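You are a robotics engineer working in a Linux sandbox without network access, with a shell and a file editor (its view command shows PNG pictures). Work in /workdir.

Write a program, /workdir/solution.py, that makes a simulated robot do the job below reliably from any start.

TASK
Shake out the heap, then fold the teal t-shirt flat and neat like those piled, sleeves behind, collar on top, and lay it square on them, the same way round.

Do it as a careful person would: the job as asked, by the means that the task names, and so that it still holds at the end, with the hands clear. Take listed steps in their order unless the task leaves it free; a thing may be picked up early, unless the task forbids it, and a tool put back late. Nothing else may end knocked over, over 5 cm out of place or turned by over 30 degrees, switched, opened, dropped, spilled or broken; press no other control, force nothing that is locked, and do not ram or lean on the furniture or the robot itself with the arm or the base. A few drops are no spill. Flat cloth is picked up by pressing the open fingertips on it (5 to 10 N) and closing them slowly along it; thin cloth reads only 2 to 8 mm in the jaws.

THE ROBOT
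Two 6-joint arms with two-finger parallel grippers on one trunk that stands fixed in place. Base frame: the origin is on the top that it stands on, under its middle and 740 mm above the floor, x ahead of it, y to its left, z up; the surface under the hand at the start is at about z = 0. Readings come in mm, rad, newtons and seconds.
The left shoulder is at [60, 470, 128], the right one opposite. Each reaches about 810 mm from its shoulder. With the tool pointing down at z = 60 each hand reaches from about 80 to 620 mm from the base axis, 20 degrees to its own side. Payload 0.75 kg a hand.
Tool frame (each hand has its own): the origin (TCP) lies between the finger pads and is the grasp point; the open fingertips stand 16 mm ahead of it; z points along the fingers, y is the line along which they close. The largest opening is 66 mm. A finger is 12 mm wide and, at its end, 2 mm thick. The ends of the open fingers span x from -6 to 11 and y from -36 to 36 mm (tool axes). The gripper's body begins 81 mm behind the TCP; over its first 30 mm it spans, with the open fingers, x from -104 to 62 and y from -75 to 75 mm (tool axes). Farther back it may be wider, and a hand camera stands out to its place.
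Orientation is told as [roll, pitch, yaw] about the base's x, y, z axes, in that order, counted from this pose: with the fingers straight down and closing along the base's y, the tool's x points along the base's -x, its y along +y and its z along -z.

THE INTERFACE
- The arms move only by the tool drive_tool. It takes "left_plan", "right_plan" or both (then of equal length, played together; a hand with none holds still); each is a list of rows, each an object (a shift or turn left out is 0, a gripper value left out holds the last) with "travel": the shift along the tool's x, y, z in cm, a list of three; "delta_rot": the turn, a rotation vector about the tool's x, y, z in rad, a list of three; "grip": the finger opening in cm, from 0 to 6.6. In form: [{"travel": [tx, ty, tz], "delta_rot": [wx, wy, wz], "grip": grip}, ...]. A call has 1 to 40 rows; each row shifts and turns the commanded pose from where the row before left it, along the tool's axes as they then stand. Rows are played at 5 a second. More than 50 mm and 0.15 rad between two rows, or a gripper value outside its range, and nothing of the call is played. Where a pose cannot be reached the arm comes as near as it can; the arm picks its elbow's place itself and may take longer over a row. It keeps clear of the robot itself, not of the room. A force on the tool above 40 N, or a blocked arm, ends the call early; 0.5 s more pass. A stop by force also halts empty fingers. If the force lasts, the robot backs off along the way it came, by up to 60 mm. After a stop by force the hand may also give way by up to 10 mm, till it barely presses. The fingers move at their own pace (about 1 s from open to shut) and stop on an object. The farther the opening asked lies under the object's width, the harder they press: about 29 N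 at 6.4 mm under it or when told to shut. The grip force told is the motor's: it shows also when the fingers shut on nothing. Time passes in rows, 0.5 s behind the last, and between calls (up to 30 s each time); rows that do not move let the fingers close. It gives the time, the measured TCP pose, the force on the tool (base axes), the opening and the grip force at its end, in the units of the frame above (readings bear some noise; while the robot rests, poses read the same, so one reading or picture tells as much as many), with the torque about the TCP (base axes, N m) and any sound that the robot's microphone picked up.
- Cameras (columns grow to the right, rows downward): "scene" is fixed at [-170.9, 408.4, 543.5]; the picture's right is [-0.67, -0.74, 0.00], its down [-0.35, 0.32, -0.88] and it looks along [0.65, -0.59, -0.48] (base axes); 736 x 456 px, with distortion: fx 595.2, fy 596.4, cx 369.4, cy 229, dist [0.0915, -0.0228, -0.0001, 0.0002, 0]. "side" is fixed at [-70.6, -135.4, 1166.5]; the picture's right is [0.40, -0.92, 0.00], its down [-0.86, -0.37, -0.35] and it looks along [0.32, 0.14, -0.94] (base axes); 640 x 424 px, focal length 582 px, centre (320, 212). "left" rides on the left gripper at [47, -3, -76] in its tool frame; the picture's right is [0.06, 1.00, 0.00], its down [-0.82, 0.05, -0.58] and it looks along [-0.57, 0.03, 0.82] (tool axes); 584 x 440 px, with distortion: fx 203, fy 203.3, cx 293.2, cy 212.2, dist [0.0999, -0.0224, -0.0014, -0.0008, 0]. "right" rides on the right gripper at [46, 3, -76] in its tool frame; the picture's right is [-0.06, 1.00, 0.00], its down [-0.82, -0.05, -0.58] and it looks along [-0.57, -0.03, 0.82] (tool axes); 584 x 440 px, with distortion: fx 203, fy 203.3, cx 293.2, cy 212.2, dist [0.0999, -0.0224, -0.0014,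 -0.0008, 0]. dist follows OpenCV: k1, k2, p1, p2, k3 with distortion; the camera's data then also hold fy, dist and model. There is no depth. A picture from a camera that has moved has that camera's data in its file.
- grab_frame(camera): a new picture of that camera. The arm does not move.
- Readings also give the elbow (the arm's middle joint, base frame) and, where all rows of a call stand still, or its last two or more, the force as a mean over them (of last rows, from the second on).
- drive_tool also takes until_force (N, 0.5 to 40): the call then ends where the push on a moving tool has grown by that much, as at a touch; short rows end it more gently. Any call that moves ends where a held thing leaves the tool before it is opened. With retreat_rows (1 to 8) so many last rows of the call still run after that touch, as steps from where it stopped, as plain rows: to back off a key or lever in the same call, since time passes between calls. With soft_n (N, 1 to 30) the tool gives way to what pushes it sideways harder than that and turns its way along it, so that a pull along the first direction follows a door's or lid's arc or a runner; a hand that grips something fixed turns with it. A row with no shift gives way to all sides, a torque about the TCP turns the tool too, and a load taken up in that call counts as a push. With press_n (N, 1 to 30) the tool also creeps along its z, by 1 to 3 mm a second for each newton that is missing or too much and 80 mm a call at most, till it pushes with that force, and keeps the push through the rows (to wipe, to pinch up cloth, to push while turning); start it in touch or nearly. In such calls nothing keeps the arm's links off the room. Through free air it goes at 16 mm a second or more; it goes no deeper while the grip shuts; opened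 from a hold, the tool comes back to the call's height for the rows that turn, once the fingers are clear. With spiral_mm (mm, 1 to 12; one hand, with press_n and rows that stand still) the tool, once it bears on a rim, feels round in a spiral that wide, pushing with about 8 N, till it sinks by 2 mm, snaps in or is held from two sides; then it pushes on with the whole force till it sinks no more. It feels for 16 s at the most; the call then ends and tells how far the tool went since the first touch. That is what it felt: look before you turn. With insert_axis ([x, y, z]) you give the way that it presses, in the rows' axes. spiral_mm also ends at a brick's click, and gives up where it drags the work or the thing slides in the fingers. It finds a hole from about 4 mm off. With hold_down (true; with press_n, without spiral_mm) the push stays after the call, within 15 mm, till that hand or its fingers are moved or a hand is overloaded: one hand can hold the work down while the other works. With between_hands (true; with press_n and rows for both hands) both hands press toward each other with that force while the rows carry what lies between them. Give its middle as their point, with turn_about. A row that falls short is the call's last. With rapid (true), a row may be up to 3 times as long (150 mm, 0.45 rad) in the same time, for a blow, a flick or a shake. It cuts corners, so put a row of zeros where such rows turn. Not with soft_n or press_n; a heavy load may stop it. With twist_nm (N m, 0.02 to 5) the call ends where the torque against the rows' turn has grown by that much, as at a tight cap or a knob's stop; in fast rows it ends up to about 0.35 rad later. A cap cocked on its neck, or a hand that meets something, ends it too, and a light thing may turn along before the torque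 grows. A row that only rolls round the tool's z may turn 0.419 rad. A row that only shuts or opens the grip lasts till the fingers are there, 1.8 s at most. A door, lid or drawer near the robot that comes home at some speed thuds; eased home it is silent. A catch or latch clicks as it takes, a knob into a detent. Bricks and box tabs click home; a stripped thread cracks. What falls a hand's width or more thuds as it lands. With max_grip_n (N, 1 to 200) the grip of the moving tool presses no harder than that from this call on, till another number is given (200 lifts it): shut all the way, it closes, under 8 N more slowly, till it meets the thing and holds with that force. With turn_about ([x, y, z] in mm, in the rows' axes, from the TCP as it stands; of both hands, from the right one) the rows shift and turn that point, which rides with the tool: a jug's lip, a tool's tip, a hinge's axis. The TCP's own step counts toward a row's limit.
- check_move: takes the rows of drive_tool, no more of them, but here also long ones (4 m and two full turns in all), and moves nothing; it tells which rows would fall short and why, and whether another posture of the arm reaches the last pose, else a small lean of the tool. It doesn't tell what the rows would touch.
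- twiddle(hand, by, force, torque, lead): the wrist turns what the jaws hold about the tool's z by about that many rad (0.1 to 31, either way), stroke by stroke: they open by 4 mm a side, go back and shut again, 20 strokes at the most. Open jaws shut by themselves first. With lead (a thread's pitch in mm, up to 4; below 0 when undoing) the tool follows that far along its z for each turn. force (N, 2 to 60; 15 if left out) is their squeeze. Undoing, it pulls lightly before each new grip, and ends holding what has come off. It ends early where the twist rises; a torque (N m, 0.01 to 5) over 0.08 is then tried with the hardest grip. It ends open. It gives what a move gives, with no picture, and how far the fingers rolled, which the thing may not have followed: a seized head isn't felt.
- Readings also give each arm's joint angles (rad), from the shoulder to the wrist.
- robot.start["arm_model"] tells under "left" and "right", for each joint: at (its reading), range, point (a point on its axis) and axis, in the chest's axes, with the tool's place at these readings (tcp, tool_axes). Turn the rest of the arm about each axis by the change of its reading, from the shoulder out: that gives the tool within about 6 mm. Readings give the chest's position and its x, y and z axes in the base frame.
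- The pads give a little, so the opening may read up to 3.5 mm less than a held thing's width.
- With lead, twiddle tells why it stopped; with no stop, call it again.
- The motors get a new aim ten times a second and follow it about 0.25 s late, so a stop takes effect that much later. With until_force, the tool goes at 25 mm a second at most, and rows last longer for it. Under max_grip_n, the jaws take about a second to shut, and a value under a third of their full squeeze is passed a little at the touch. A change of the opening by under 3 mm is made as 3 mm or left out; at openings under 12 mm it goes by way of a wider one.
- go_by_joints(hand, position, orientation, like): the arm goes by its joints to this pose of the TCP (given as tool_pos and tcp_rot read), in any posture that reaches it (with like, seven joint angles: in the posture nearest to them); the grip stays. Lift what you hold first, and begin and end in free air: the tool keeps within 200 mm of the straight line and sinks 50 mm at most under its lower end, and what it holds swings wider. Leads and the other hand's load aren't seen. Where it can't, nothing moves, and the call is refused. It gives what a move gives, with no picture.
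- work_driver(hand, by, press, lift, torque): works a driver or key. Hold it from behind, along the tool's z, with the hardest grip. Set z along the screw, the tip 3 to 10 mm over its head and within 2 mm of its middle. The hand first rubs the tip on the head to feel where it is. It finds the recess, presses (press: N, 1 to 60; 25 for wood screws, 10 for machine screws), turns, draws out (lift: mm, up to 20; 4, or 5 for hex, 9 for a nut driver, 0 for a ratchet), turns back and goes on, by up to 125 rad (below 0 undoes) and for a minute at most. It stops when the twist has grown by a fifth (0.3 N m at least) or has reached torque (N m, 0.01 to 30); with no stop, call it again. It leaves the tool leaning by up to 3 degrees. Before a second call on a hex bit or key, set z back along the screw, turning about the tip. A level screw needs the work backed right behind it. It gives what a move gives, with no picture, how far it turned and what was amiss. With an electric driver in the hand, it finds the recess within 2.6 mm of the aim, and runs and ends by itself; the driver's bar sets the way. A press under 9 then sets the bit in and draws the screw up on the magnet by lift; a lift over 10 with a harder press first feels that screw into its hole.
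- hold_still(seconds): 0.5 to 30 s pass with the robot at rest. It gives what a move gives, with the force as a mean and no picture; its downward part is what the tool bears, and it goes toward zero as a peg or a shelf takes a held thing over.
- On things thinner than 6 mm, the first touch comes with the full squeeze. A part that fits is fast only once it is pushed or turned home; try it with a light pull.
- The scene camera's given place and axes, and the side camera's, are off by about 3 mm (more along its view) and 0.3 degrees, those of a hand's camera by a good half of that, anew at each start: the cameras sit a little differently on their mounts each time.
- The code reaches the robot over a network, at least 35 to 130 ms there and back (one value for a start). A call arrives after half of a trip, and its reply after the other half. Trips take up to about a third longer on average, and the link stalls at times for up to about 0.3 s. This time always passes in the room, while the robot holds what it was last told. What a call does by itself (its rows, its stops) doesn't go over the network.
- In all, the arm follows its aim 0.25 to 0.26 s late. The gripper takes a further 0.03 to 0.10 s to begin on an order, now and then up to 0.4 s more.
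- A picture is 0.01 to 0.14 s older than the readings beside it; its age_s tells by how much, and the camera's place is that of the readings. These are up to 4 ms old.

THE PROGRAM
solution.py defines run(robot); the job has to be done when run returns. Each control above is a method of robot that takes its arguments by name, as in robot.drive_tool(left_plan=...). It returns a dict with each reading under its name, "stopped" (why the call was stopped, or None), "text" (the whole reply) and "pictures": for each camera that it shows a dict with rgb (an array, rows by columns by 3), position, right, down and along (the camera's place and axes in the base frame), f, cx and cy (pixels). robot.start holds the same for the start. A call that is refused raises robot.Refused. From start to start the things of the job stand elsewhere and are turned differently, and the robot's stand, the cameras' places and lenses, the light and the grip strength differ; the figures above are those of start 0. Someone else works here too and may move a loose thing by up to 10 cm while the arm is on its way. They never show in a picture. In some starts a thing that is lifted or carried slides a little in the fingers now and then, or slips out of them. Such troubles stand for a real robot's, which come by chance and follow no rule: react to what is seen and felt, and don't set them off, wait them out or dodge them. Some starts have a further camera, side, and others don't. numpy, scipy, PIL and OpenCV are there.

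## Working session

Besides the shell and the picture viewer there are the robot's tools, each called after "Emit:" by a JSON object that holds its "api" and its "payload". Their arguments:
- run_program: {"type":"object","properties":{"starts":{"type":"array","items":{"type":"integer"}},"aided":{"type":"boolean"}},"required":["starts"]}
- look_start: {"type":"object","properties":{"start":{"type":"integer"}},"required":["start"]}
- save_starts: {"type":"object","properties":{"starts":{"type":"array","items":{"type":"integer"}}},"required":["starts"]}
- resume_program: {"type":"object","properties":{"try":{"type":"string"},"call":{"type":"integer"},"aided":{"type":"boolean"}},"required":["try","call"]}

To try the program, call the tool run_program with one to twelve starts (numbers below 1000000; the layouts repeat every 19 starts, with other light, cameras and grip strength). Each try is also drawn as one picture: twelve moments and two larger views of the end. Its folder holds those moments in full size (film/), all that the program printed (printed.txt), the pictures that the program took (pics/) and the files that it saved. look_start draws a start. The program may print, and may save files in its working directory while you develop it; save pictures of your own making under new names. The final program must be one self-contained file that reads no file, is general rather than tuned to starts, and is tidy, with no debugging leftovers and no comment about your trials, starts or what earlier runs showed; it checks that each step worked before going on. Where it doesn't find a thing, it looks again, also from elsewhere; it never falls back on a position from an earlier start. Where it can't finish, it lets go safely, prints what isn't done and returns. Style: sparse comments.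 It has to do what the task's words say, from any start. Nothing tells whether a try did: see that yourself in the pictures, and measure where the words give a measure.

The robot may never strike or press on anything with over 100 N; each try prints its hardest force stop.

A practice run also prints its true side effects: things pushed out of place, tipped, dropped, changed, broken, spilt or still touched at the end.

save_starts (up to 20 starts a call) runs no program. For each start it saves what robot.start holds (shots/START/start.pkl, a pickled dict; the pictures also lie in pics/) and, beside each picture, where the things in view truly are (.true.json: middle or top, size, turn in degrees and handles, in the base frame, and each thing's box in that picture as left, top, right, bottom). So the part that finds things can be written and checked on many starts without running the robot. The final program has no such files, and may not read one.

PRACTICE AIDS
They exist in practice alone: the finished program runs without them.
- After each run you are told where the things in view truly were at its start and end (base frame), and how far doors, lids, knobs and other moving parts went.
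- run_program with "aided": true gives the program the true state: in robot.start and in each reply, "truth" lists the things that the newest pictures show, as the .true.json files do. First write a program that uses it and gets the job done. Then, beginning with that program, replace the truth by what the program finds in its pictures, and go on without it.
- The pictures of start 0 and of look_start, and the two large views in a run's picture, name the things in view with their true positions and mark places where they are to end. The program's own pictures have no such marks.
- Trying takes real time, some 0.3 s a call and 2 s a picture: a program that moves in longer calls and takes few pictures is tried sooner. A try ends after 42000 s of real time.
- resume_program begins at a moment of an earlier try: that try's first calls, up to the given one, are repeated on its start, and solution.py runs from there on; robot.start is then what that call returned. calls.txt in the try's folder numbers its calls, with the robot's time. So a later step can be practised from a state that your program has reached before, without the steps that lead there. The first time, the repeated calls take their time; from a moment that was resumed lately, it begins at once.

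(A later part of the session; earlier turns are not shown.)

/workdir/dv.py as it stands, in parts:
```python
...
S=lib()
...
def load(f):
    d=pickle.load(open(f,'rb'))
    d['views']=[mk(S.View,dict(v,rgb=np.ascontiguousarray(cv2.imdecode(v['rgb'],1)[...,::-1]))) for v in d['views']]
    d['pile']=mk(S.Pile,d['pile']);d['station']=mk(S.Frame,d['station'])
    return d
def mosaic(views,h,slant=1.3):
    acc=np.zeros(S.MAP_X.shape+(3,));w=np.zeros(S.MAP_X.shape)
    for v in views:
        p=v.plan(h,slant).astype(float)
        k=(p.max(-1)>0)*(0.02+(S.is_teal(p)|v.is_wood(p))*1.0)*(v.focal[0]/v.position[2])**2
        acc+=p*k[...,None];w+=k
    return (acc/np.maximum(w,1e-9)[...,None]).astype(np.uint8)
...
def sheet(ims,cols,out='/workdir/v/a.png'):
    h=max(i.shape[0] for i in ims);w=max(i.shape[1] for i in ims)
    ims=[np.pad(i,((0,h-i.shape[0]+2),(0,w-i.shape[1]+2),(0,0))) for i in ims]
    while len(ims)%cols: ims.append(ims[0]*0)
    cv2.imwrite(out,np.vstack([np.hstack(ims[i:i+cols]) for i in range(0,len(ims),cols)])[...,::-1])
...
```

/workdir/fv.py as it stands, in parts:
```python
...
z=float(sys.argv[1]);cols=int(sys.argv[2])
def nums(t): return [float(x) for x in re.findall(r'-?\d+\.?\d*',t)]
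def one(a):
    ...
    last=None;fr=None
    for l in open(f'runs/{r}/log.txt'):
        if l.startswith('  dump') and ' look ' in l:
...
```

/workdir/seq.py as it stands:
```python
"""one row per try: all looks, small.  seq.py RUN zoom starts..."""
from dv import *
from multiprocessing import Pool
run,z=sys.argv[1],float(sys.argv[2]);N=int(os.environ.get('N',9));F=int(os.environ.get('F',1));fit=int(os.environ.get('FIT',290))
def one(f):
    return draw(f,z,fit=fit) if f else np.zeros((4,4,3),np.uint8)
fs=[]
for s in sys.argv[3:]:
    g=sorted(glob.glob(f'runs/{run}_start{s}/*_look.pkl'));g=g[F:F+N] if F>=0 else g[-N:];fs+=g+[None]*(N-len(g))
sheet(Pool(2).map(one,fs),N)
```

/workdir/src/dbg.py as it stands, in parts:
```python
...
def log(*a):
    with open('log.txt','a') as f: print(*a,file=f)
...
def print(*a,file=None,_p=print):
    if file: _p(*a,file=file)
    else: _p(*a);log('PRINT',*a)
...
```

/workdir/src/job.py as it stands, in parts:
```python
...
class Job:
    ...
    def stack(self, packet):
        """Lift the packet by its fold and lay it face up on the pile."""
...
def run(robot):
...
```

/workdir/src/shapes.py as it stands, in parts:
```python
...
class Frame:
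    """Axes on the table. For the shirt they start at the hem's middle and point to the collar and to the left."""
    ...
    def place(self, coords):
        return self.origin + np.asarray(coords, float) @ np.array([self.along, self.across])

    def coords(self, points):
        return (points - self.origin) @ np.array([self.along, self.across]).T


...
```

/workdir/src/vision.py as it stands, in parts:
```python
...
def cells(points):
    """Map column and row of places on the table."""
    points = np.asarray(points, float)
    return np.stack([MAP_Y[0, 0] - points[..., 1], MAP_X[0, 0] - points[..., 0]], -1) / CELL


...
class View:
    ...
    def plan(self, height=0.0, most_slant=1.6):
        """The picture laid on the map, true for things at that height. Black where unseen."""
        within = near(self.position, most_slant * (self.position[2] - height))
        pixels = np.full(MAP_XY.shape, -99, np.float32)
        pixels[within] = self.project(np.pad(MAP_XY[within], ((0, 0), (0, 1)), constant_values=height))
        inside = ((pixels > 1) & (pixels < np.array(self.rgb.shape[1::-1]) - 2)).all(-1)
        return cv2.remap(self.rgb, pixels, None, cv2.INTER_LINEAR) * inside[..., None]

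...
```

```bash
cd /workdir; N=11 F=1 FIT=290 python seq.py 021 0.55 0 2 3 4 7 12 16; for s in 0 2 3 4 7 12 16 15; do echo "== $s"; grep -E "^> (spread|lay_flat|turn_over|fold_side |fold_half|stack|pull_out|recover)|SETBACK|TEXT|dump" runs/021_start$s/log.txt | awk '{ if ($1=="dump") printf "[%s] ", $2; else if ($1==">") printf "%s ", $2; else printf "\n   %s\n", substr($0,1,200)}'; echo; done
```

```text
== 0
[1] [2] [3] spread [4] lay_flat [5] lay_flat [6] fold_side [7] [8] fold_side [9] [10] fold_half 
     TEXT 165 3 rows right hand out of reach, approached as far as the arm can: row 1 (row 1: the arm would meet the robot's body; short by 7.0 mm and 0.0 rad)

     SETBACK pinch out of reach, approached as far as the arm can: row 1 (row 1: the arm would meet the robot's body
recover [11] lay_flat [12] spread [13] lay_flat [14] lay_flat 
     TEXT 238 24 rows left hand out of reach, approached as far as the arm can: row 24 (row 24: joint 6 at its end (1 is at the shoulder); short by 16.0 mm and 0.035 rad)

== 2
[1] [2] [3] spread [4] lay_flat [5] lay_flat [6] fold_side [7] [8] fold_side [9] [10] fold_half 
     TEXT 164 3 rows right hand out of reach, approached as far as the arm can: row 3 (row 3: the arm would meet the robot's body; short by 7.0 mm and 0.0 rad)

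     TEXT 165 3 rows right hand out of reach, approached as far as the arm can: row 1 (row 1: the arm would meet the robot's body; short by 15.0 mm and 0.017 rad)

     SETBACK pinch out of reach, approached as far as the arm can: row 1 (row 1: the arm would meet the robot's body
recover [11] lay_flat [12] spread [13] turn_over 
     SETBACK turn_over an arm would touch the robot
recover [14] spread 
== 3
[1] [2] [3] spread [4] lay_flat [5] lay_flat [6] spread [7] turn_over [8] lay_flat [9] lay_flat 
     SETBACK pinch an arm would touch the robot
recover [10] spread 
     TEXT 183 15 rows stopped in row 3 (left hand): the held thing left the tool; the commanded pose is now the measured one

     SETBACK spread stopped in row 3 (left hand): the held thing left the tool
recover [11] lay_flat 
     SETBACK pinch an arm would touch the robot
recover 
== 4
[1] [2] [3] spread [4] lay_flat [5] turn_over [6] lay_flat [7] lay_flat [8] spread [9] spread [10] spread [11] spread 
     SETBACK pinch a hand has no cloth
recover 
== 7
[1] [2] [3] spread [4] lay_flat [5] fold_side [6] [7] fold_side [8] [9] fold_half 
     TEXT 166 3 rows right hand out of reach, approached as far as the arm can: row 3 (row 3: the arm would meet the robot's body; short by 7.0 mm and 0.0 rad)

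     TEXT 167 3 rows right hand out of reach, approached as far as the arm can: row 1 (row 1: the arm would meet the robot's body; short by 15.0 mm and 0.0 rad)

     SETBACK pinch out of reach, approached as far as the arm can: row 1 (row 1: the arm would meet the robot's body
recover [10] lay_flat [11] spread [12] lay_flat [13] lay_flat [14] turn_over [15] lay_flat 
== 12
[1] [2] [3] spread [4] lay_flat [5] fold_side [6] 
     TEXT 110 6 rows stops so far: 1 stopped in row 4 (left hand): the arm was blocked (arm near the robot's body); the commanded pose is now the measured one

     SETBACK fold_over stopped in row 4 (left hand): the arm was blocked (arm near the robot's body)
recover 
     TEXT 111 4 rows stops so far: 1

     TEXT 112 14 rows stops so far: 1
[7] fold_side 
     TEXT 116 14 rows stops so far: 1

     TEXT 119 3 rows stops so far: 1

     TEXT 120 3 rows stops so far: 1

     TEXT 121 1 rows stops so far: 1

     TEXT 122 1 rows stops so far: 1

     TEXT 123 1 rows stops so far: 1

     TEXT 124 7 rows stops so far: 1

     TEXT 125 13 rows stops so far: 1

     TEXT 126 6 rows stops so far: 1

     TEXT 127 15 rows stops so far: 1
[8] 
     TEXT 131 11 rows stops so far: 1

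     TEXT 134 3 rows stops so far: 1

     TEXT 135 3 rows stops so far: 1

     TEXT 136 1 rows stops so far: 1

     TEXT 137 7 rows stops so far: 1

     TEXT 138 9 rows right hand out of reach, approached as far as the arm can: row 9 (row 9: the arm would meet the robot's body; short by 12.0 mm and 0.052 rad) stops so far: 1

     TEXT 139 5 rows stops so far: 1

     TEXT 140 14 rows stops so far: 1
[9] fold_half 
     SETBACK pinch no room for a hand
recover 
     TEXT 144 2 rows stops so far: 1

     TEXT 145 2 rows stops so far: 1
[10] lay_flat 
     TEXT 149 19 rows stops so far: 1

     TEXT 153 3 rows stops so far: 1

     TEXT 154 3 rows stops so far: 1

     TEXT 155 1 rows stops so far: 1

     TEXT 156 7 rows stops so far: 1

     TEXT 157 2 rows stops so far: 1

     TEXT 158 1 rows stops so far: 1

     TEXT 159 3 rows stops so far: 1

     TEXT 160 1 rows stops so far: 1

     TEXT 161 1 rows stops so far: 1

     TEXT 162 7 rows stops so far: 1

     TEXT 163 23 rows stops so far: 1

     TEXT 164 1 rows stops so far: 1

     TEXT 165 4 rows stops so far: 1

     TEXT 166 24 rows stops so far: 1

     TEXT 167 5 rows stops so far: 1

     TEXT 168 14 rows stops so far: 1

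     TEXT 172 4 rows stops so far: 1

     TEXT 176 6 rows stops so far: 1
[11] lay_flat 
     TEXT 180 20 rows stops so far: 1

     TEXT 184 3 rows stops so far: 1

     TEXT 185 3 rows stops so far: 1

     TEXT 186 1 rows stops so far: 1

     TEXT 187 1 rows stops so far: 1

     TEXT 188 7 rows stops so far: 1

     TEXT 189 2 rows stops so far: 1

     TEXT 190 1 rows stops so far: 1

     TEXT 191 3 rows stops so far: 1

     TEXT 192 1 rows stops so far: 1

     TEXT 193 1 rows stops so far: 1

     TEXT 194 7 rows stops so far: 1

     TEXT 195 28 rows stops so far: 1

     TEXT 196 1 rows stops so far: 1

     TEXT 197 4 rows stops so far: 1

     TEXT 198 35 rows stops so far: 1

     TEXT 199 8 rows stops so far: 1

     TEXT 200 29 rows stops so far: 1
[12] spread 
     TEXT 204 17 rows stops so far: 1

     TEXT 208 3 rows stops so far: 1

     TEXT 209 3 rows stops so far: 1

     TEXT 210 1 rows stops so far: 1

     TEXT 211 1 rows stops so far: 1

     TEXT 212 7 rows stops so far: 1

     TEXT 213 2 rows stops so far: 1

     TEXT 214 1 rows stops so far: 1

     TEXT 215 3 rows stops so far: 1

     TEXT 216 1 rows stops so far: 1

     TEXT 217 7 rows stops so far: 1

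     TEXT 218 2 rows stops so far: 1

     TEXT 219 1 rows stops so far: 1

     TEXT 220 3 rows stops so far: 1

     TEXT 221 1 rows stops so far: 1

     TEXT 222 1 rows stops so far: 1

     TEXT 223 1 rows stops so far: 1

     TEXT 224 7 rows stops so far: 1

     TEXT 225 17 rows stops so far: 1

     TEXT 226 1 rows stops so far: 1

     TEXT 227 2 rows stops so far: 1

     TEXT 228 1 rows stops so far: 1

     TEXT 229 1 rows stops so far: 1

     TEXT 230 1 rows stops so far: 1

     TEXT 231 4 rows stops so far: 1

     TEXT 232 7 rows stops so far: 1

     TEXT 233 5 rows stops so far: 1

     TEXT 234 14 rows stops so far: 1

     TEXT 235 3 rows stops so far: 1

     TEXT 236 7 rows stops so far: 1
[13] spread 
     TEXT 240 13 rows stops so far: 1

     TEXT 244 3 rows stops so far: 1

     TEXT 245 3 rows stops so far: 1

     TEXT 246 1 rows stops so far: 1

     TEXT 247 1 rows stops so far: 1

     TEXT 248 1 rows stops so far: 1

     TEXT 249 7 rows stops so far: 1

     TEXT 250 13 rows stops so far: 1

     TEXT 251 1 rows stops so far: 1

     TEXT 252 2 rows stops so far: 1

     TEXT 253 1 rows stops so far: 1

     TEXT 254 1 rows stops so far: 1

     TEXT 255 1 rows stops so far: 1

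     TEXT 256 4 rows stops so far: 1

     TEXT 257 7 rows stops so far: 1

     TEXT 258 5 rows stops so far: 1

     TEXT 259 14 rows stops so far: 1

     TEXT 260 3 rows stops so far: 1

     TEXT 261 7 rows stops so far: 1
[14] lay_flat 
     TEXT 265 9 rows stops so far: 1

     TEXT 269 3 rows stops so far: 1

     TEXT 270 3 rows stops so far: 1

     TEXT 271 1 rows stops so far: 1

     TEXT 272 1 rows stops so far: 1

     TEXT 273 1 rows stops so far: 1

     TEXT 274 1 rows stops so far: 1

     TEXT 275 1 rows stops so far: 1

     TEXT 276 1 rows stops so far: 1

     TEXT 277 1 rows stops so far: 1

     TEXT 278 7 rows stops so far: 1

     TEXT 279 19 rows stops so far: 1

     TEXT 280 1 rows stops so far: 1

     TEXT 281 4 rows stops so far: 1

     TEXT 282 24 rows stops so far: 1

     TEXT 283 5 rows stops so far: 1

     TEXT 284 1 rows stops so far: 1

     TEXT 285 23 rows stops so far: 1

== 16
[1] [2] [3] spread [4] lay_flat [5] fold_side [6] [7] fold_side [8] 
     TEXT 141 8 rows right hand out of reach, approached as far as the arm can: row 7 (row 7: the arm would meet the robot's body; short by 7.0 mm and 0.052 rad)
[9] fold_half 
     TEXT 151 3 rows right hand out of reach, approached as far as the arm can: row 3 (row 3: the arm would meet the robot's body; short by 8.0 mm and 0.0 rad)

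     TEXT 152 3 rows right hand out of reach, approached as far as the arm can: row 1 (row 1: the arm would meet the robot's body; short by 16.0 mm and 0.017 rad)

     SETBACK pinch out of reach, approached as far as the arm can: row 1 (row 1: the arm would meet the robot's body
recover [10] lay_flat [11] spread [12] spread [13] spread [14] spread 
== 15
[1] [2] [3] spread [4] lay_flat [5] turn_over [6] lay_flat [7] fold_side [8] [9] fold_side [10] [11] fold_half 
     TEXT 183 3 rows left hand out of reach, approached as far as the arm can: row 2 (row 2: the arm would meet the robot's body; short by 6.0 mm and 0.0 rad)

     TEXT 184 1 rows left hand out of reach, approached as far as the arm can: row 1 (row 1: the arm would meet the robot's body; short by 4.0 mm and 0.052 rad)

     TEXT 185 1 rows left hand out of reach, approached as far as the arm can: row 1 (row 1: the arm would meet the robot's body; short by 4.0 mm and 0.052 rad)

     TEXT 186 1 rows left hand out of reach, approached as far as the arm can: row 1 (row 1: the arm would meet the robot's body; short by 4.0 mm and 0.052 rad)

     TEXT 187 1 rows left hand out of reach, approached as far as the arm can: row 1 (row 1: the arm would meet the robot's body; short by 4.0 mm and 0.052 rad)

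     TEXT 188 1 rows left hand out of reach, approached as far as the arm can: row 1 (row 1: the arm would meet the robot's body; short by 4.0 mm and 0.052 rad)

     TEXT 189 1 rows left hand out of reach, approached as far as the arm can: row 1 (row 1: the arm would meet the robot's body; short by 4.0 mm and 0.052 rad)

     TEXT 190 1 rows left hand out of reach, approached as far as the arm can: row 1 (row 1: the arm would meet the robot's body; short by 4.0 mm and 0.052 rad)

     TEXT 191 1 rows left hand out of reach, approached as far as the arm can: row 1 (row 1: the arm would meet the robot's body; short by 4.0 mm and 0.052 rad)
[12] [13] stack 
     TEXT 232 6 rows left hand out of reach, approached as far as the arm can: row 2 (row 2: the arm would meet the robot's body; short by 13.0 mm and 0.017 rad)

     TEXT 233 3 rows left hand out of reach, approached as far as the arm can: row 3 (row 3: joint 1 at its end (1 is at the shoulder); short by 30.0 mm and 0.017 rad)

     SETBACK stack out of reach, approached as far as the arm can: row 3 (row 3: joint 1 at its end (1 is at the shoulder)
recover 
     SETBACK observe the shirt is not seen
recover 
     SETBACK observe the shirt is not seen
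recover 
     SETBACK observe the shirt is not seen
recover 
     SETBACK observe the shirt is not seen
recover 
```

View /workdir/v/a.png

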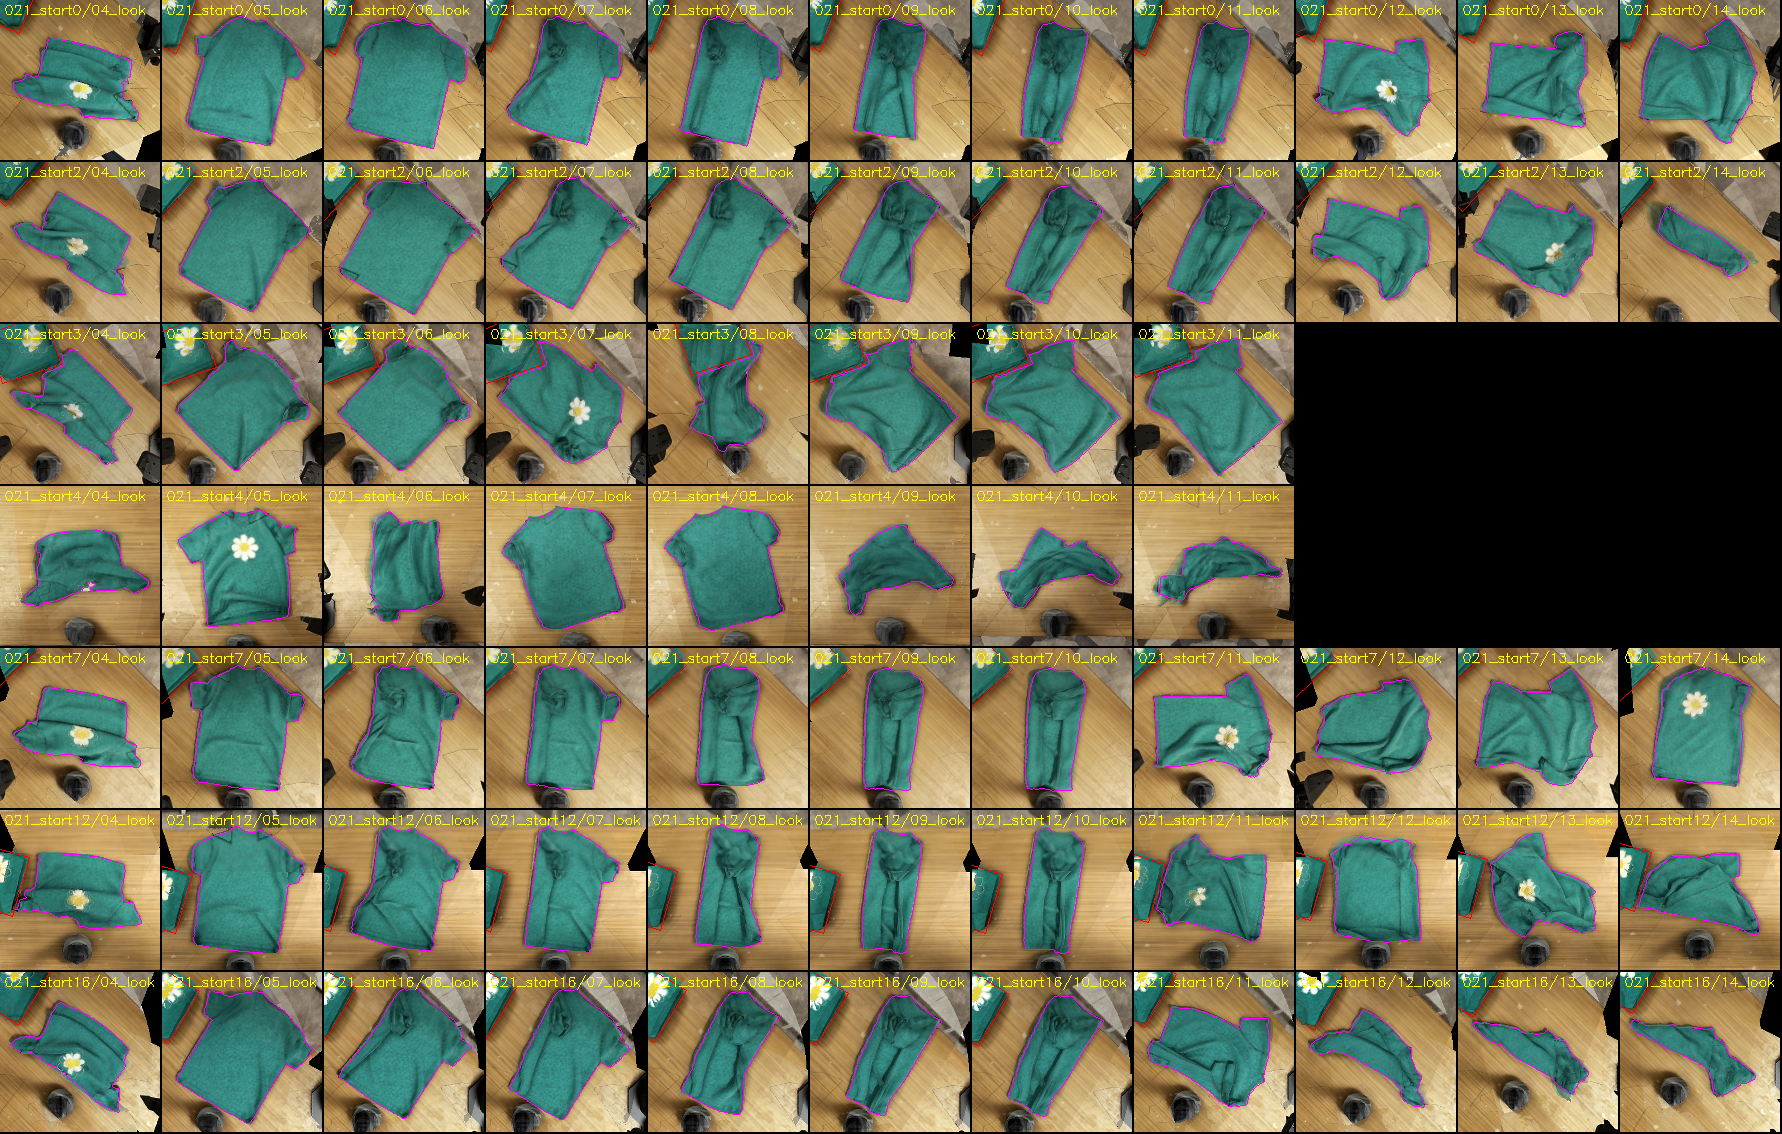

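```bash
cd /workdir; cat > pv.py <<'EOF'
"""packet on table and on pile. pv.py zoom run..."""
from dv import *
from multiprocessing import Pool
z=float(sys.argv[1])
def inframe(m,fr,box,z):
    sv=np.stack(np.meshgrid(np.arange(box[1],box[0],-2/z),np.arange(box[2],-box[2],-2/z),indexing='ij'),-1)
    return cv2.remap(m,S.cells(fr.place(sv)).astype(np.float32),None,cv2.INTER_CUBIC),lambda c:(int((box[2]-c[1])*z/2),int((box[1]-c[0])*z/2))
def one(r):
    looks=sorted(glob.glob(f'runs/{r}/*_look.pkl'));fin=sorted(glob.glob(f'runs/{r}/*_final.pkl'))
    lines=open(f'runs/{r}/log.txt').read().split('\n');ims=[]
    import re
    for i,l in enumerate(lines):
        if l.startswith('< fold_half'):
            n=[float(x) for x in re.findall(r'-?\d+\.?\d*',l.split('Frame')[1])];fr=S.Frame(n[:2],np.radians(n[2]))
            ds=[int(x.split()[1]) for x in lines[:i] if x.startswith('  dump') and ' look ' in x][-2:]
            ims=[]
            for k,box in zip(ds,((-220,300,130),(-70,290,180))):
                d=load(f'runs/{r}/{k:02d}_look.pkl');zz=z*360/(box[1]-box[0]);im,px=inframe(mosaic([v for v in d['views'] if v.focal[0]<400],d['height']),fr,box,zz)
                cv2.rectangle(im,px((0,94)),px((222,-94)),(255,255,0),1);ims.append(im)
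    if fin:
        d=load(fin[-1]);p=d['pile'];fr=S.Frame(p.origin,p.angle+np.pi)
        vs=[v for v in d['views'] if v.focal[0]<400]
        for v in (vs[0],vs[1],[v for v in d['views'] if v.focal[0]>400][-1]):
            im,px=inframe(v.plan(55,2.5),fr,(-180,180,180),z);cv2.rectangle(im,px((p.length/2,p.width/2)),px((-p.length/2,-p.width/2)),(255,0,0),1)
            cv2.circle(im,px(fr.coords(p.flower)),4,(255,0,0),-1);ims.append(im)
    if not ims: return None
    h=min(i.shape[0] for i in ims);im=np.ascontiguousarray(np.hstack([i[:h] for i in ims]));cv2.putText(im,r,(4,14),0,.5,(255,255,255),1);return im
rs=[os.path.basename(f) for a in sys.argv[2:] for f in sorted(glob.glob('runs/'+a))]
sheet([i for i in Pool(2).map(one,rs) if i is not None],int(os.environ.get('COLS',1)))
EOF
python pv.py 1.6 021_start1 021_start5 021_start10 021_start13 021_start15; for s in 1 5 10 13; do sed -n '/^> fold_half/,$p' runs/021_start$s/log.txt | grep -v "reg\|plan_gr" | cut -c1-170 | head -60 > /tmp/l$s; done; cat /tmp/l5
```

```text
> fold_half call 136 [Frame([60.1  2.6],-4.9)]
> pinch call 136 [{left:G([59.9 50.4],-5,sp 0.0), right:G([ 63.7 -47.1],-5,sp 0.0)}]
  go 137 t213 real 1450  | l [ 60.  50. 135.] e [ 4. -2.  2.] F [ 1. -0.  4.] o 45.0 | r [ 64. -47. 135.] e [ 7. -2.  4.] F [-0. -2.  4.] o 45.0
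  go 141 t215 real 1455  | l [60. 50. 40.] e [ 6. -5.  5.] F [ 1. -2.  5.] o 45.0 | r [ 64. -47.  40.] e [6. 0. 3.] F [0. 1. 4.] o 45.0
  TEXT 142 3 rows right hand out of reach, approached as far as the arm can: row 2 (row 2: the arm would meet the robot's body; short by 5.0 mm and 0.0 rad)
  go 142 t216 real 1465  | l [65. 50. 19.] e [0. 0. 0.] F [ 0. -2.  5.] o 45.0 | r [ 68. -45.  23.] e [0. 0. 0.] F [1. 1. 5.] o 45.0
  go 143 t217 real 1474  | l [65. 50. 15.] e [-2.  4. -5.] F [-2.  8.  1.] o 45.0 | r [ 68. -45.  20.] e [-2.  0. -1.] F [-0.  1.  5.] o 45.0
  TEXT 144 1 rows right hand out of reach, approached as far as the arm can: row 1 (row 1: the arm would meet the robot's body; short by 4.0 mm and 0.0 rad)
  go 144 t218 real 1483  | l [63. 55.  7.] e [0. 0. 0.] F [-2.  8.  4.] o 45.0 | r [ 66. -45.  19.] e [0. 0. 0.] F [-0.  2.  5.] o 45.0
  go 145 t218 real 1493  | l [63. 55.  4.] e [ 0. -1.  2.] F [-1.  9.  3.] o 45.0 | r [ 66. -45.  16.] e [-0.  0.  1.] F [-1.  2.  4.] o 45.0
  TEXT 146 1 rows right hand out of reach, approached as far as the arm can: row 1 (row 1: the arm would meet the robot's body; short by 4.0 mm and 0.0 rad)
  go 146 t219 real 1502  | l [64. 52.  6.] e [0. 0. 0.] F [-1.  8. 10.] o 44.9 | r [ 66. -45.  17.] e [0. 0. 0.] F [-2. -0.  4.] o 45.0
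  go 147 t220 real 1515  | r [ 66. -45.  13.] e [1. 1. 2.] F [-2. -1.  8.] o 45.0
  go 148 t221 real 1528  | r [ 66. -45.  11.] e [1. 2. 4.] F [-2.  0.  9.] o 45.0
  go 149 t222 real 1540  | r [ 66. -45.   9.] e [1. 3. 5.] F [-3. -2. 11.] o 45.0
  go 150 t224 real 1569  | l [64. 52.  6.] e [ 3. -2. -1.] F [0. 8. 8.] o 3.1 | r [ 66. -45.   9.] e [4. 2. 4.] F [-1.  0.  7.] o 2.7
  go 151 t226 real 1598  | l [236.  36. 165.] e [ 2.  5. -9.] F [-6.  9. -3.] o 3.1 | r [227. -60. 165.] e [-1. -4. -7.] F [-4. -8. -2.] o 2.5
  go 155 t229 real 1650  | l [425.  17.  28.] e [ -2.   3. -10.] F [-17.  13.   0.] o 3.1 | r [417. -80.  28.] e [-7. -4. -6.] F [-10.  -7.   3.] o 2.2
  go 156 t236 real 1750  | l [450.  15. 138.] e [  1.   3. -29.] F [12. -9. -4.] o 28.1 | r [442. -82. 138.] e [ -2.  -4. -20.] F [ 3.  1. -5.] o 28.3
> observe call 156 [[353.  -25.5], 12.00]
  go 157 t239 real 1752  | l [251. 147. 360.] e [  4.  -2. -16.] F [ 4. -4.  0.] o 66.0 | r [ 243. -192.  360.] e [ 3. -1. -6.] F [-0. -1. -6.] o 66.0
< observe Sight(34216,white 0)
  dump 10 look calls 160
< fold_half Frame([253.4  -9.7],-6.8)
> find_pile call 160 [3 views, [314.5 289.2]]
> view_closely call 160 [[314.5 289.2]]
  go 161 t242 real 1758  | l [240. 411. 290.] e [-5.  2. -4.] F [ 5. -1.  5.] o 66.0
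  go 164 t246 real 1763  | l [249. 247. 290.] e [ 1.  2. -8.] F [-3.  6. -8.] o 66.0
< view_closely 4 views
  dump 11 close calls 166
< find_pile 4 views
> stack call 166 [Frame([253.4  -9.7],-6.8)]
> pinch call 166 [{left:G([257.4 -10.2],-7,sp -0.3)}]
  go 167 t252 real 1769  | l [257. -10. 135.] e [  2.   1. -10.] F [-8. 18. -6.] o 45.0 | r [ 290. -410.  300.] e [-3. -1. -0.] F [0. 0. 2.] o 66.0
  go 170 t253 real 1776  | l [257. -10.  40.] e [ 3. -2. -5.] F [ 1. -2.  4.] o 45.0
  go 171 t255 real 1798  | l [257. -10.  -4.] e [ 3. -1.  8.] F [ 2. -4. 19.] o 44.7
  go 172 t257 real 1852  | l [257. -10.  -4.] e [ 9. -1.  9.] F [ 3. -3. 17.] o 6.1
  go 173 t260 real 1897  | l [383. -25. 300.] e [ -1.  -2. -33.] F [ 10. -16.   4.] o 5.8
  go 174 t265 real 1944  | l [121. 240. 296.] e [-1. -1. -5.] F [ 2. -6.  4.] o 5.8
  go 175 t269 real 1998  | l [363. 302.  52.] e [-12.  -3.  -2.] F [-14.   4.   8.] o 6.3
  go 176 t272 real 2036  | l [392. 310. 162.] e [ -6.   1. -17.] F [ 2. -1. -6.] o 28.1
  go 177 t274 real 2040  | l [233. 391. 250.] e [-4. -0. -6.] F [ 5. -2.  4.] o 66.0
  go 180 t278 real 2044  | l [208. 249. 250.] e [-0.  2. -7.] F [-2.  5. -5.] o 66.0
  go 183 t282 real 2047  | l [284. 367. 250.] e [-1. -3. -7.] F [-7.  1. -8.] o 66.0
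  go 186 t285 real 2050  | l [166. 312. 250.] e [ 2. -2. -3.] F [ 2. -3.  1.] o 66.0
  dump 12 final calls 188
> view_closely call 188 [[273.3 279.2]]
  go 189 t288 real 2053  | l [233. 391. 290.] e [-5.  3. -7.] F [-4. -0. -7.] o 66.0
  go 192 t292 real 2057  | l [208. 249. 290.] e [ 4.  1. -7.] F [-4.  7. -7.] o 66.0
< view_closely 4 views
  dump 13 close calls 194
  go 195 t293 real 2059  | l [208. 249. 290.] e [ 1. -0. -7.] F [-1.  3. -5.] o 66.0 | r [ 290. -410.  300.] e [-3. -2. -2.] F [-1. -0.  0.] o 66.0
  go 196 t295 real 2060  | l [290. 410. 300.] e [ 1. -3. -5.] F [-6.  0. -8.] o 66.0 | r [ 290. -410.  300.] e [-3. -2. -2.] F [-0. -0.  0.] o 66.0
```

View /workdir/v/a.png

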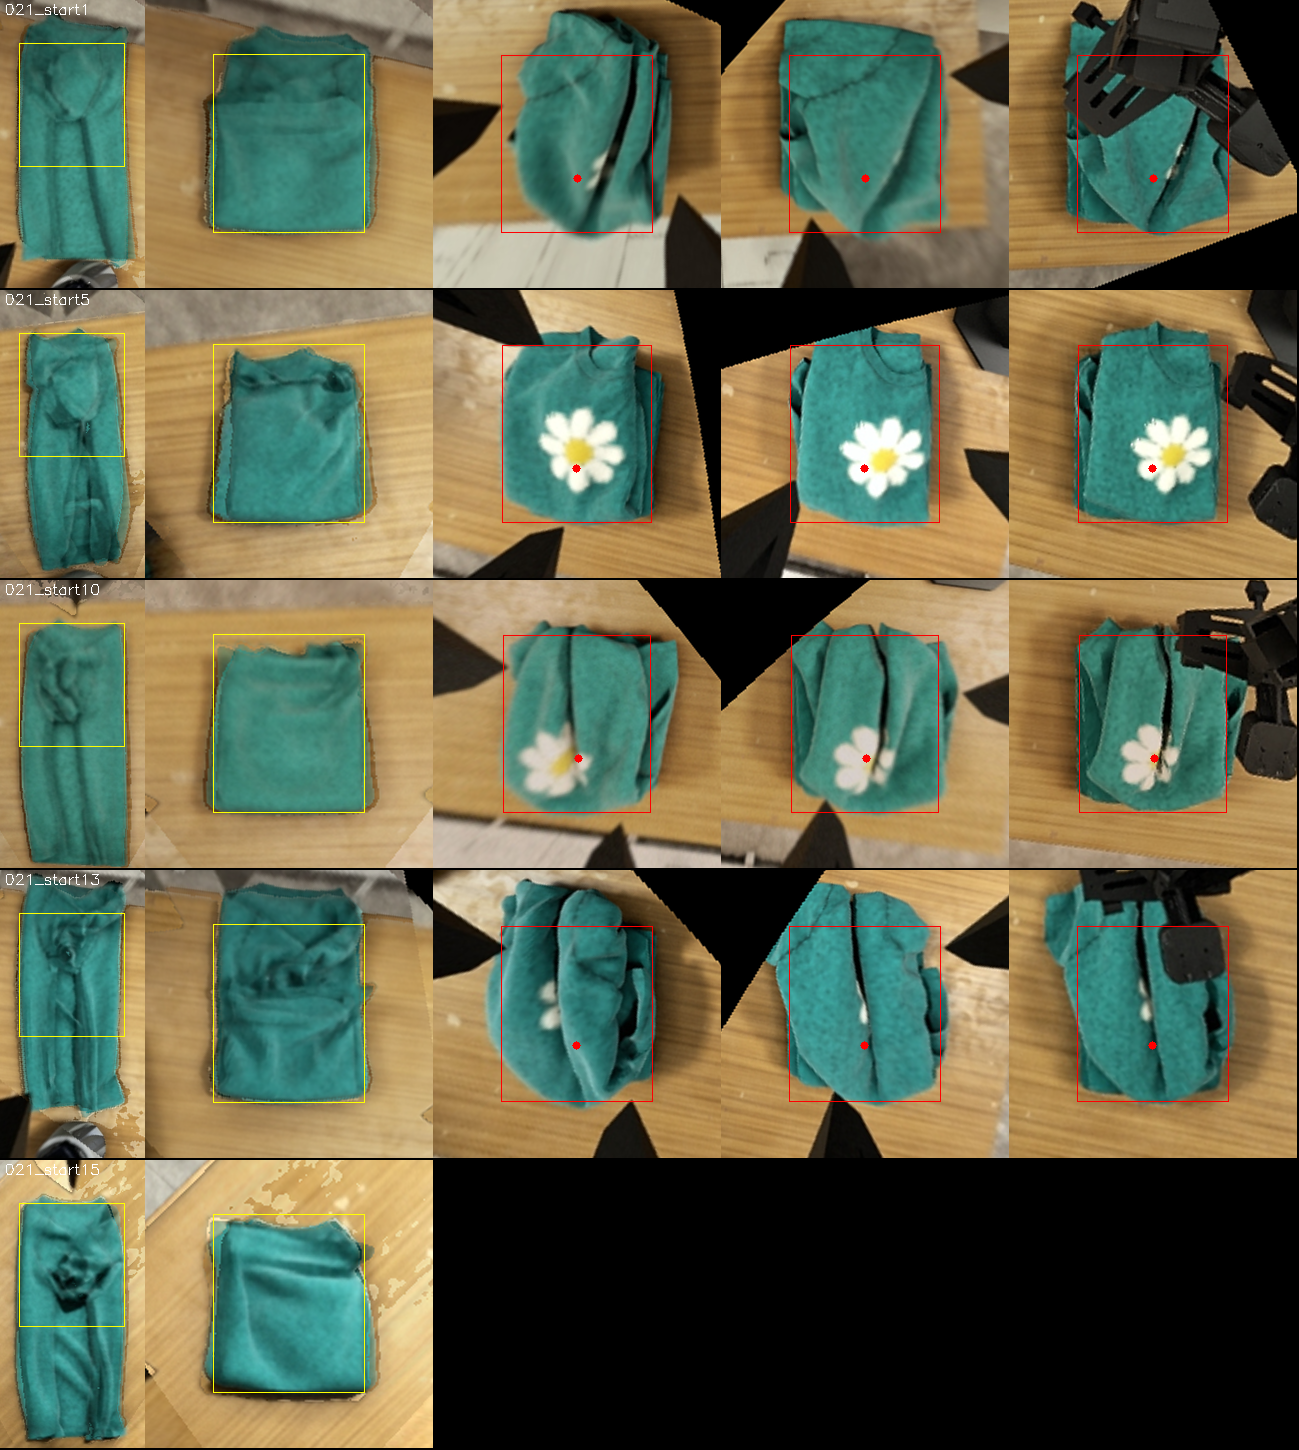

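```bash
cd /workdir; cat src/e11.py src/e9.py; for s in 1 10 13 15; do echo == $s; sed -n '/^> fold_half/,$p' runs/021_start$s/log.txt | grep -v "reg\|plan_gr\|TEXT" | cut -c1-150 | awk '/^> stack/{f=1} /^[<>] (fold_half|stack)/{print} f&&/ go /{n++; if(n>2&&n<11)print}'; grep "dump" runs/021_start$s/log.txt | tail -5 | tr '\n' ' '; done; python - <<'EOF'
import pickle,numpy as np
P=pickle.load(open('/workdir/piles.pkl','rb'))
for k in range(19):
    o,a=np.array(P[k][0]),P[k][1]-np.pi/2;al=np.array([np.cos(a),np.sin(a)]);ac=np.array([-al[1],al[0]])
    l,r=o+100*al+65*ac,o+100*al-65*ac
    print(k,o.round(),round(np.degrees(a)),'L',round(np.hypot(*(l-(60,470)))),'R',round(np.hypot(*(r-(60,-470)))))
EOF
```

```text
def run(robot):
    m=Mover(robot);L,R=m.arms;cal11(m);a=L
    P=mask_of(m,'s',(400,0));lo=P[:,0].min();mid=P[P[:,0]<lo+40][:,1].mean();log(P.min(0),P.max(0),mid)
    p=np.array([lo+8,mid]);u=np.array([1.,0])
    pinch2(m,{a:(p,u,UPRIGHT,56)},'a')
    c=np.array([368.,384]);f=heading(np.radians(20))
    m.go({a:[dict(tip=at(p+u*25,80)),dict(tip=at(p+u*80,160))]},speed=150);snap(m,'b',['scene'])
    m.go({a:[dict(tip=at(p+u*130,290))]},speed=150);snap(m,'c',['scene'])
    m.go({a:[dict(tip=at(c-f*130,300),yaw=a.yaw+np.radians(20))]},speed=150);snap(m,'d',['scene','side'])
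    m.go({a:[dict(tip=at(c-f*110,260)),dict(tip=at(c-f*60,180)),dict(tip=at(c+f*20,110),lean=-f*.3),dict(tip=at(c+f*75,72),lean=-f*.6),dict(tip=at(c+f*105,58))]},speed=120);show(m,'laid');snap(m,'e',['scene','side'])
    m.go({a:[dict(grip=35),dict(tip=a.tip+at(f*40,10),speed=100),dict(tip=a.tip+at(f*40,120))]})
    m.go({a:[dict(tip=np.array([120,700,260.]),lean=UPRIGHT)]});snap(m,'f')

def run(robot):
    m=Mover(robot);L,R=m.arms;cal11(m)
    p=np.array([93,-22.]);q=np.array([492,8.]);u=unit(q-p);a=R
    pinch2(m,{a:(p,u,-u*.2,44)},'a')
    path=[dict(tip=at(p+(q-p)*(1-np.cos(t))/2,24*t/np.pi+130*np.sin(t)**.8+4),lean=u*(-.2)) for t in np.linspace(0,np.pi-1e-6,9)[1:]]
    m.go({a:path[:4]},speed=200);snap(m,'b',['scene'])
    m.go({a:path[4:6]},speed=200);snap(m,'c',['scene'])
    m.go({a:path[6:]},speed=200);show(m,'over');snap(m,'d',['scene'])
    m.go({a:[dict(grip=25),dict(tip=at(q+u*30,32),speed=100),dict(tip=at(q+u*30,110))]})
    park(m,[R]);snap(m,'e')
== 1
> fold_half call 127 [Frame([58.1 -1.3],-31.2)]
< fold_half Frame([202.2 -87.3],-31.6)
> stack call 153 [Frame([202.2 -87.3],-31.6)]
  go 158 t231 real 1600  | l [206. -89.  -6.] e [ 3. -4.  9.] F [  5. -17.  12.] o 44.8
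  go 159 t233 real 1648  | l [206. -89.  -6.] e [ 6. -6. 10.] F [  6. -19.  11.] o 3.8
  go 160 t236 real 1700  | l [ 313. -155.  300.] e [ -3.  -5. -19.] F [  8. -21.   5.] o 3.5
  go 161 t241 real 1761  | l [413. 251. 295.] e [ 2. -2. -9.] F [11. -7.  6.] o 3.5
  go 162 t246 real 1837  | l [581.  66.  51.] e [-1. -0. -0.] F [ 2. -2.  3.] o 3.5
  go 163 t248 real 1875  | l [602.  44. 161.] e [ -0.  -1. -20.] F [ 24. -18.   4.] o 28.5
  go 164 t251 real 1878  | l [467. 330. 250.] e [-0.  0. -8.] F [16. -2.  6.] o 66.0
  go 167 t254 real 1881  | l [334. 138. 250.] e [-3.  2. -2.] F [-6. 11. -7.] o 66.0
  dump 8 look calls 127   dump 9 look calls 147   dump 10 close calls 153   dump 11 final calls 175   dump 12 close calls 181 == 10
> fold_half call 150 [Frame([ 78.5 -15.7],-0.9)]
< fold_half Frame([291.4 -14.3],-1.4)
> stack call 173 [Frame([291.4 -14.3],-1.4)]
  go 178 t267 real 1902  | l [295. -14.  -5.] e [ 2. -2. 13.] F [  4. -10.  14.] o 44.6
  go 179 t271 real 1959  | l [295. -14.  -5.] e [ 5.  1. 11.] F [-1.  1. 10.] o 4.1
  go 180 t274 real 1991  | l [421. -17. 300.] e [  2.  -1. -14.] F [ 16. -22.  11.] o 3.6
  go 181 t278 real 2032  | l [209. 319. 297.] e [ 0.  1. -1.] F [ 5. -6.  6.] o 3.6
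  go 182 t283 real 2086  | l [457. 350.  53.] e [-3. -1.  1.] F [-17.   3.  -0.] o 3.6
  go 183 t285 real 2102  | l [487. 354. 163.] e [-1.  3. -9.] F [10. -2. -2.] o 27.6
  go 184 t288 real 2103  | l [262. 449. 250.] e [-4.  4. -1.] F [5. 1. 6.] o 65.8
  go 187 t291 real 2106  | l [308. 279. 250.] e [-0.  2. -1.] F [-7.  6. -6.] o 65.8
  dump 10 look calls 150   dump 11 look calls 167   dump 12 close calls 173   dump 13 final calls 195   dump 14 close calls 201 == 13
> fold_half call 158 [Frame([ 67.8 -29.9],-38.1)]
< fold_half Frame([ 168.4 -113.3],-37.5)
> stack call 181 [Frame([ 168.4 -113.3],-37.5)]
  go 186 t282 real 1892  | l [ 172. -116.   -5.] e [ 3. -1.  6.] F [-4. 20. 11.] o 44.4
  go 187 t285 real 1927  | l [ 172. -116.   -6.] e [ 9. -3.  9.] F [ 1. -1. 12.] o 4.4
  go 188 t288 real 1961  | l [ 272. -192.  300.] e [ -2.  -8. -34.] F [  4. -14.   0.] o 4.0
  go 189 t292 real 1997  | l [206. 209. 301.] e [-0. -6. -4.] F [  5. -10.   8.] o 4.0
  go 190 t297 real 2047  | l [416.  74.  57.] e [-4. -2. -2.] F [-15.  16.   0.] o 4.0
  go 191 t299 real 2070  | l [441.  57. 167.] e [ -1.  -3. -18.] F [ 14. -14.   3.] o 27.9
  go 192 t302 real 2072  | l [322. 294. 250.] e [ 1. -3. -2.] F [ 9. -4.  6.] o 65.8
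  go 195 t306 real 2075  | l [237.  83. 250.] e [-3.  2. -3.] F [-4. 15. -9.] o 65.8
  dump 10 look calls 158   dump 11 look calls 175   dump 12 close calls 181   dump 13 final calls 203   dump 14 close calls 209 == 15
> fold_half call 177 [Frame([ 78.3 -39. ],0.5)]
< fold_half Frame([280.  -41.8],1.0)
> stack call 220 [Frame([280.  -41.8],1.0)]
  go 225 t357 real 2342  | l [284. -42.  -6.] e [-1. -3. 10.] F [ 1. -3.  4.] o 44.9
  go 226 t358 real 2349  | l [284. -42. -12.] e [-0. -4. 14.] F [ 1. -4.  8.] o 44.7
  go 227 t359 real 2358  | l [284. -42. -15.] e [ 0. -4. 17.] F [ 3. -6. 13.] o 44.4
  go 228 t361 real 2393  | l [284. -42. -15.] e [ 9. -2. 16.] F [ 2. -0.  9.] o 4.4
  go 229 t364 real 2424  | l [410. -39. 300.] e [ -0.  -2. -14.] F [ 10. -15.   6.] o 4.0
  go 230 t371 real 2473  | l [-187.  119.  296.] e [-1.  4.  4.] F [ 10.  14. -13.] o 4.0
  go 231 t376 real 2513  | l [-95. 352.  52.] e [4. 1. 7.] F [ 5.  1. -4.] o 4.0
  go 233 t378 real 2531  | l [-85. 374. 125.] e [0. 0. 0.] F [-1. -2. -8.] o 27.9
  dump 9 look calls 151   dump 10 look calls 164   dump 11 look calls 177   dump 12 look calls 214   dump 13 close calls 220 0 [506. 256.] -21 L 594 R 814
1 [520. 136.] -47 L 681 R 685
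2 [473. 191.] -43 L 609 R 702
3 [415.  85.] -61 L 638 R 557
4 [ 301. -481.] -182 L 1022 R 154
5 [273. 273.] 14 L 314 R 776
6 [308. 139.] -62 L 525 R 545
7 [485. 283.] -48 L 582 R 775
8 [493. 154.] -11 L 607 R 750
9 [ 50. 224.] 55 L 127 R 745
10 [359. 337.] 8 L 393 R 859
11 [368. 384.] 20 L 380 R 930
12 [249. 295.] -17 L 335 R 724
13 [333. 121.] -31 L 522 R 583
14 [344. 372.] -16 L 403 R 835
15 [-150.  280.] -10 L 175 R 680
16 [421. 180.] -30 L 558 R 684
17 [425. 170.] -39 L 576 R 662
18 [299. 149.] -22 L 464 R 605
```

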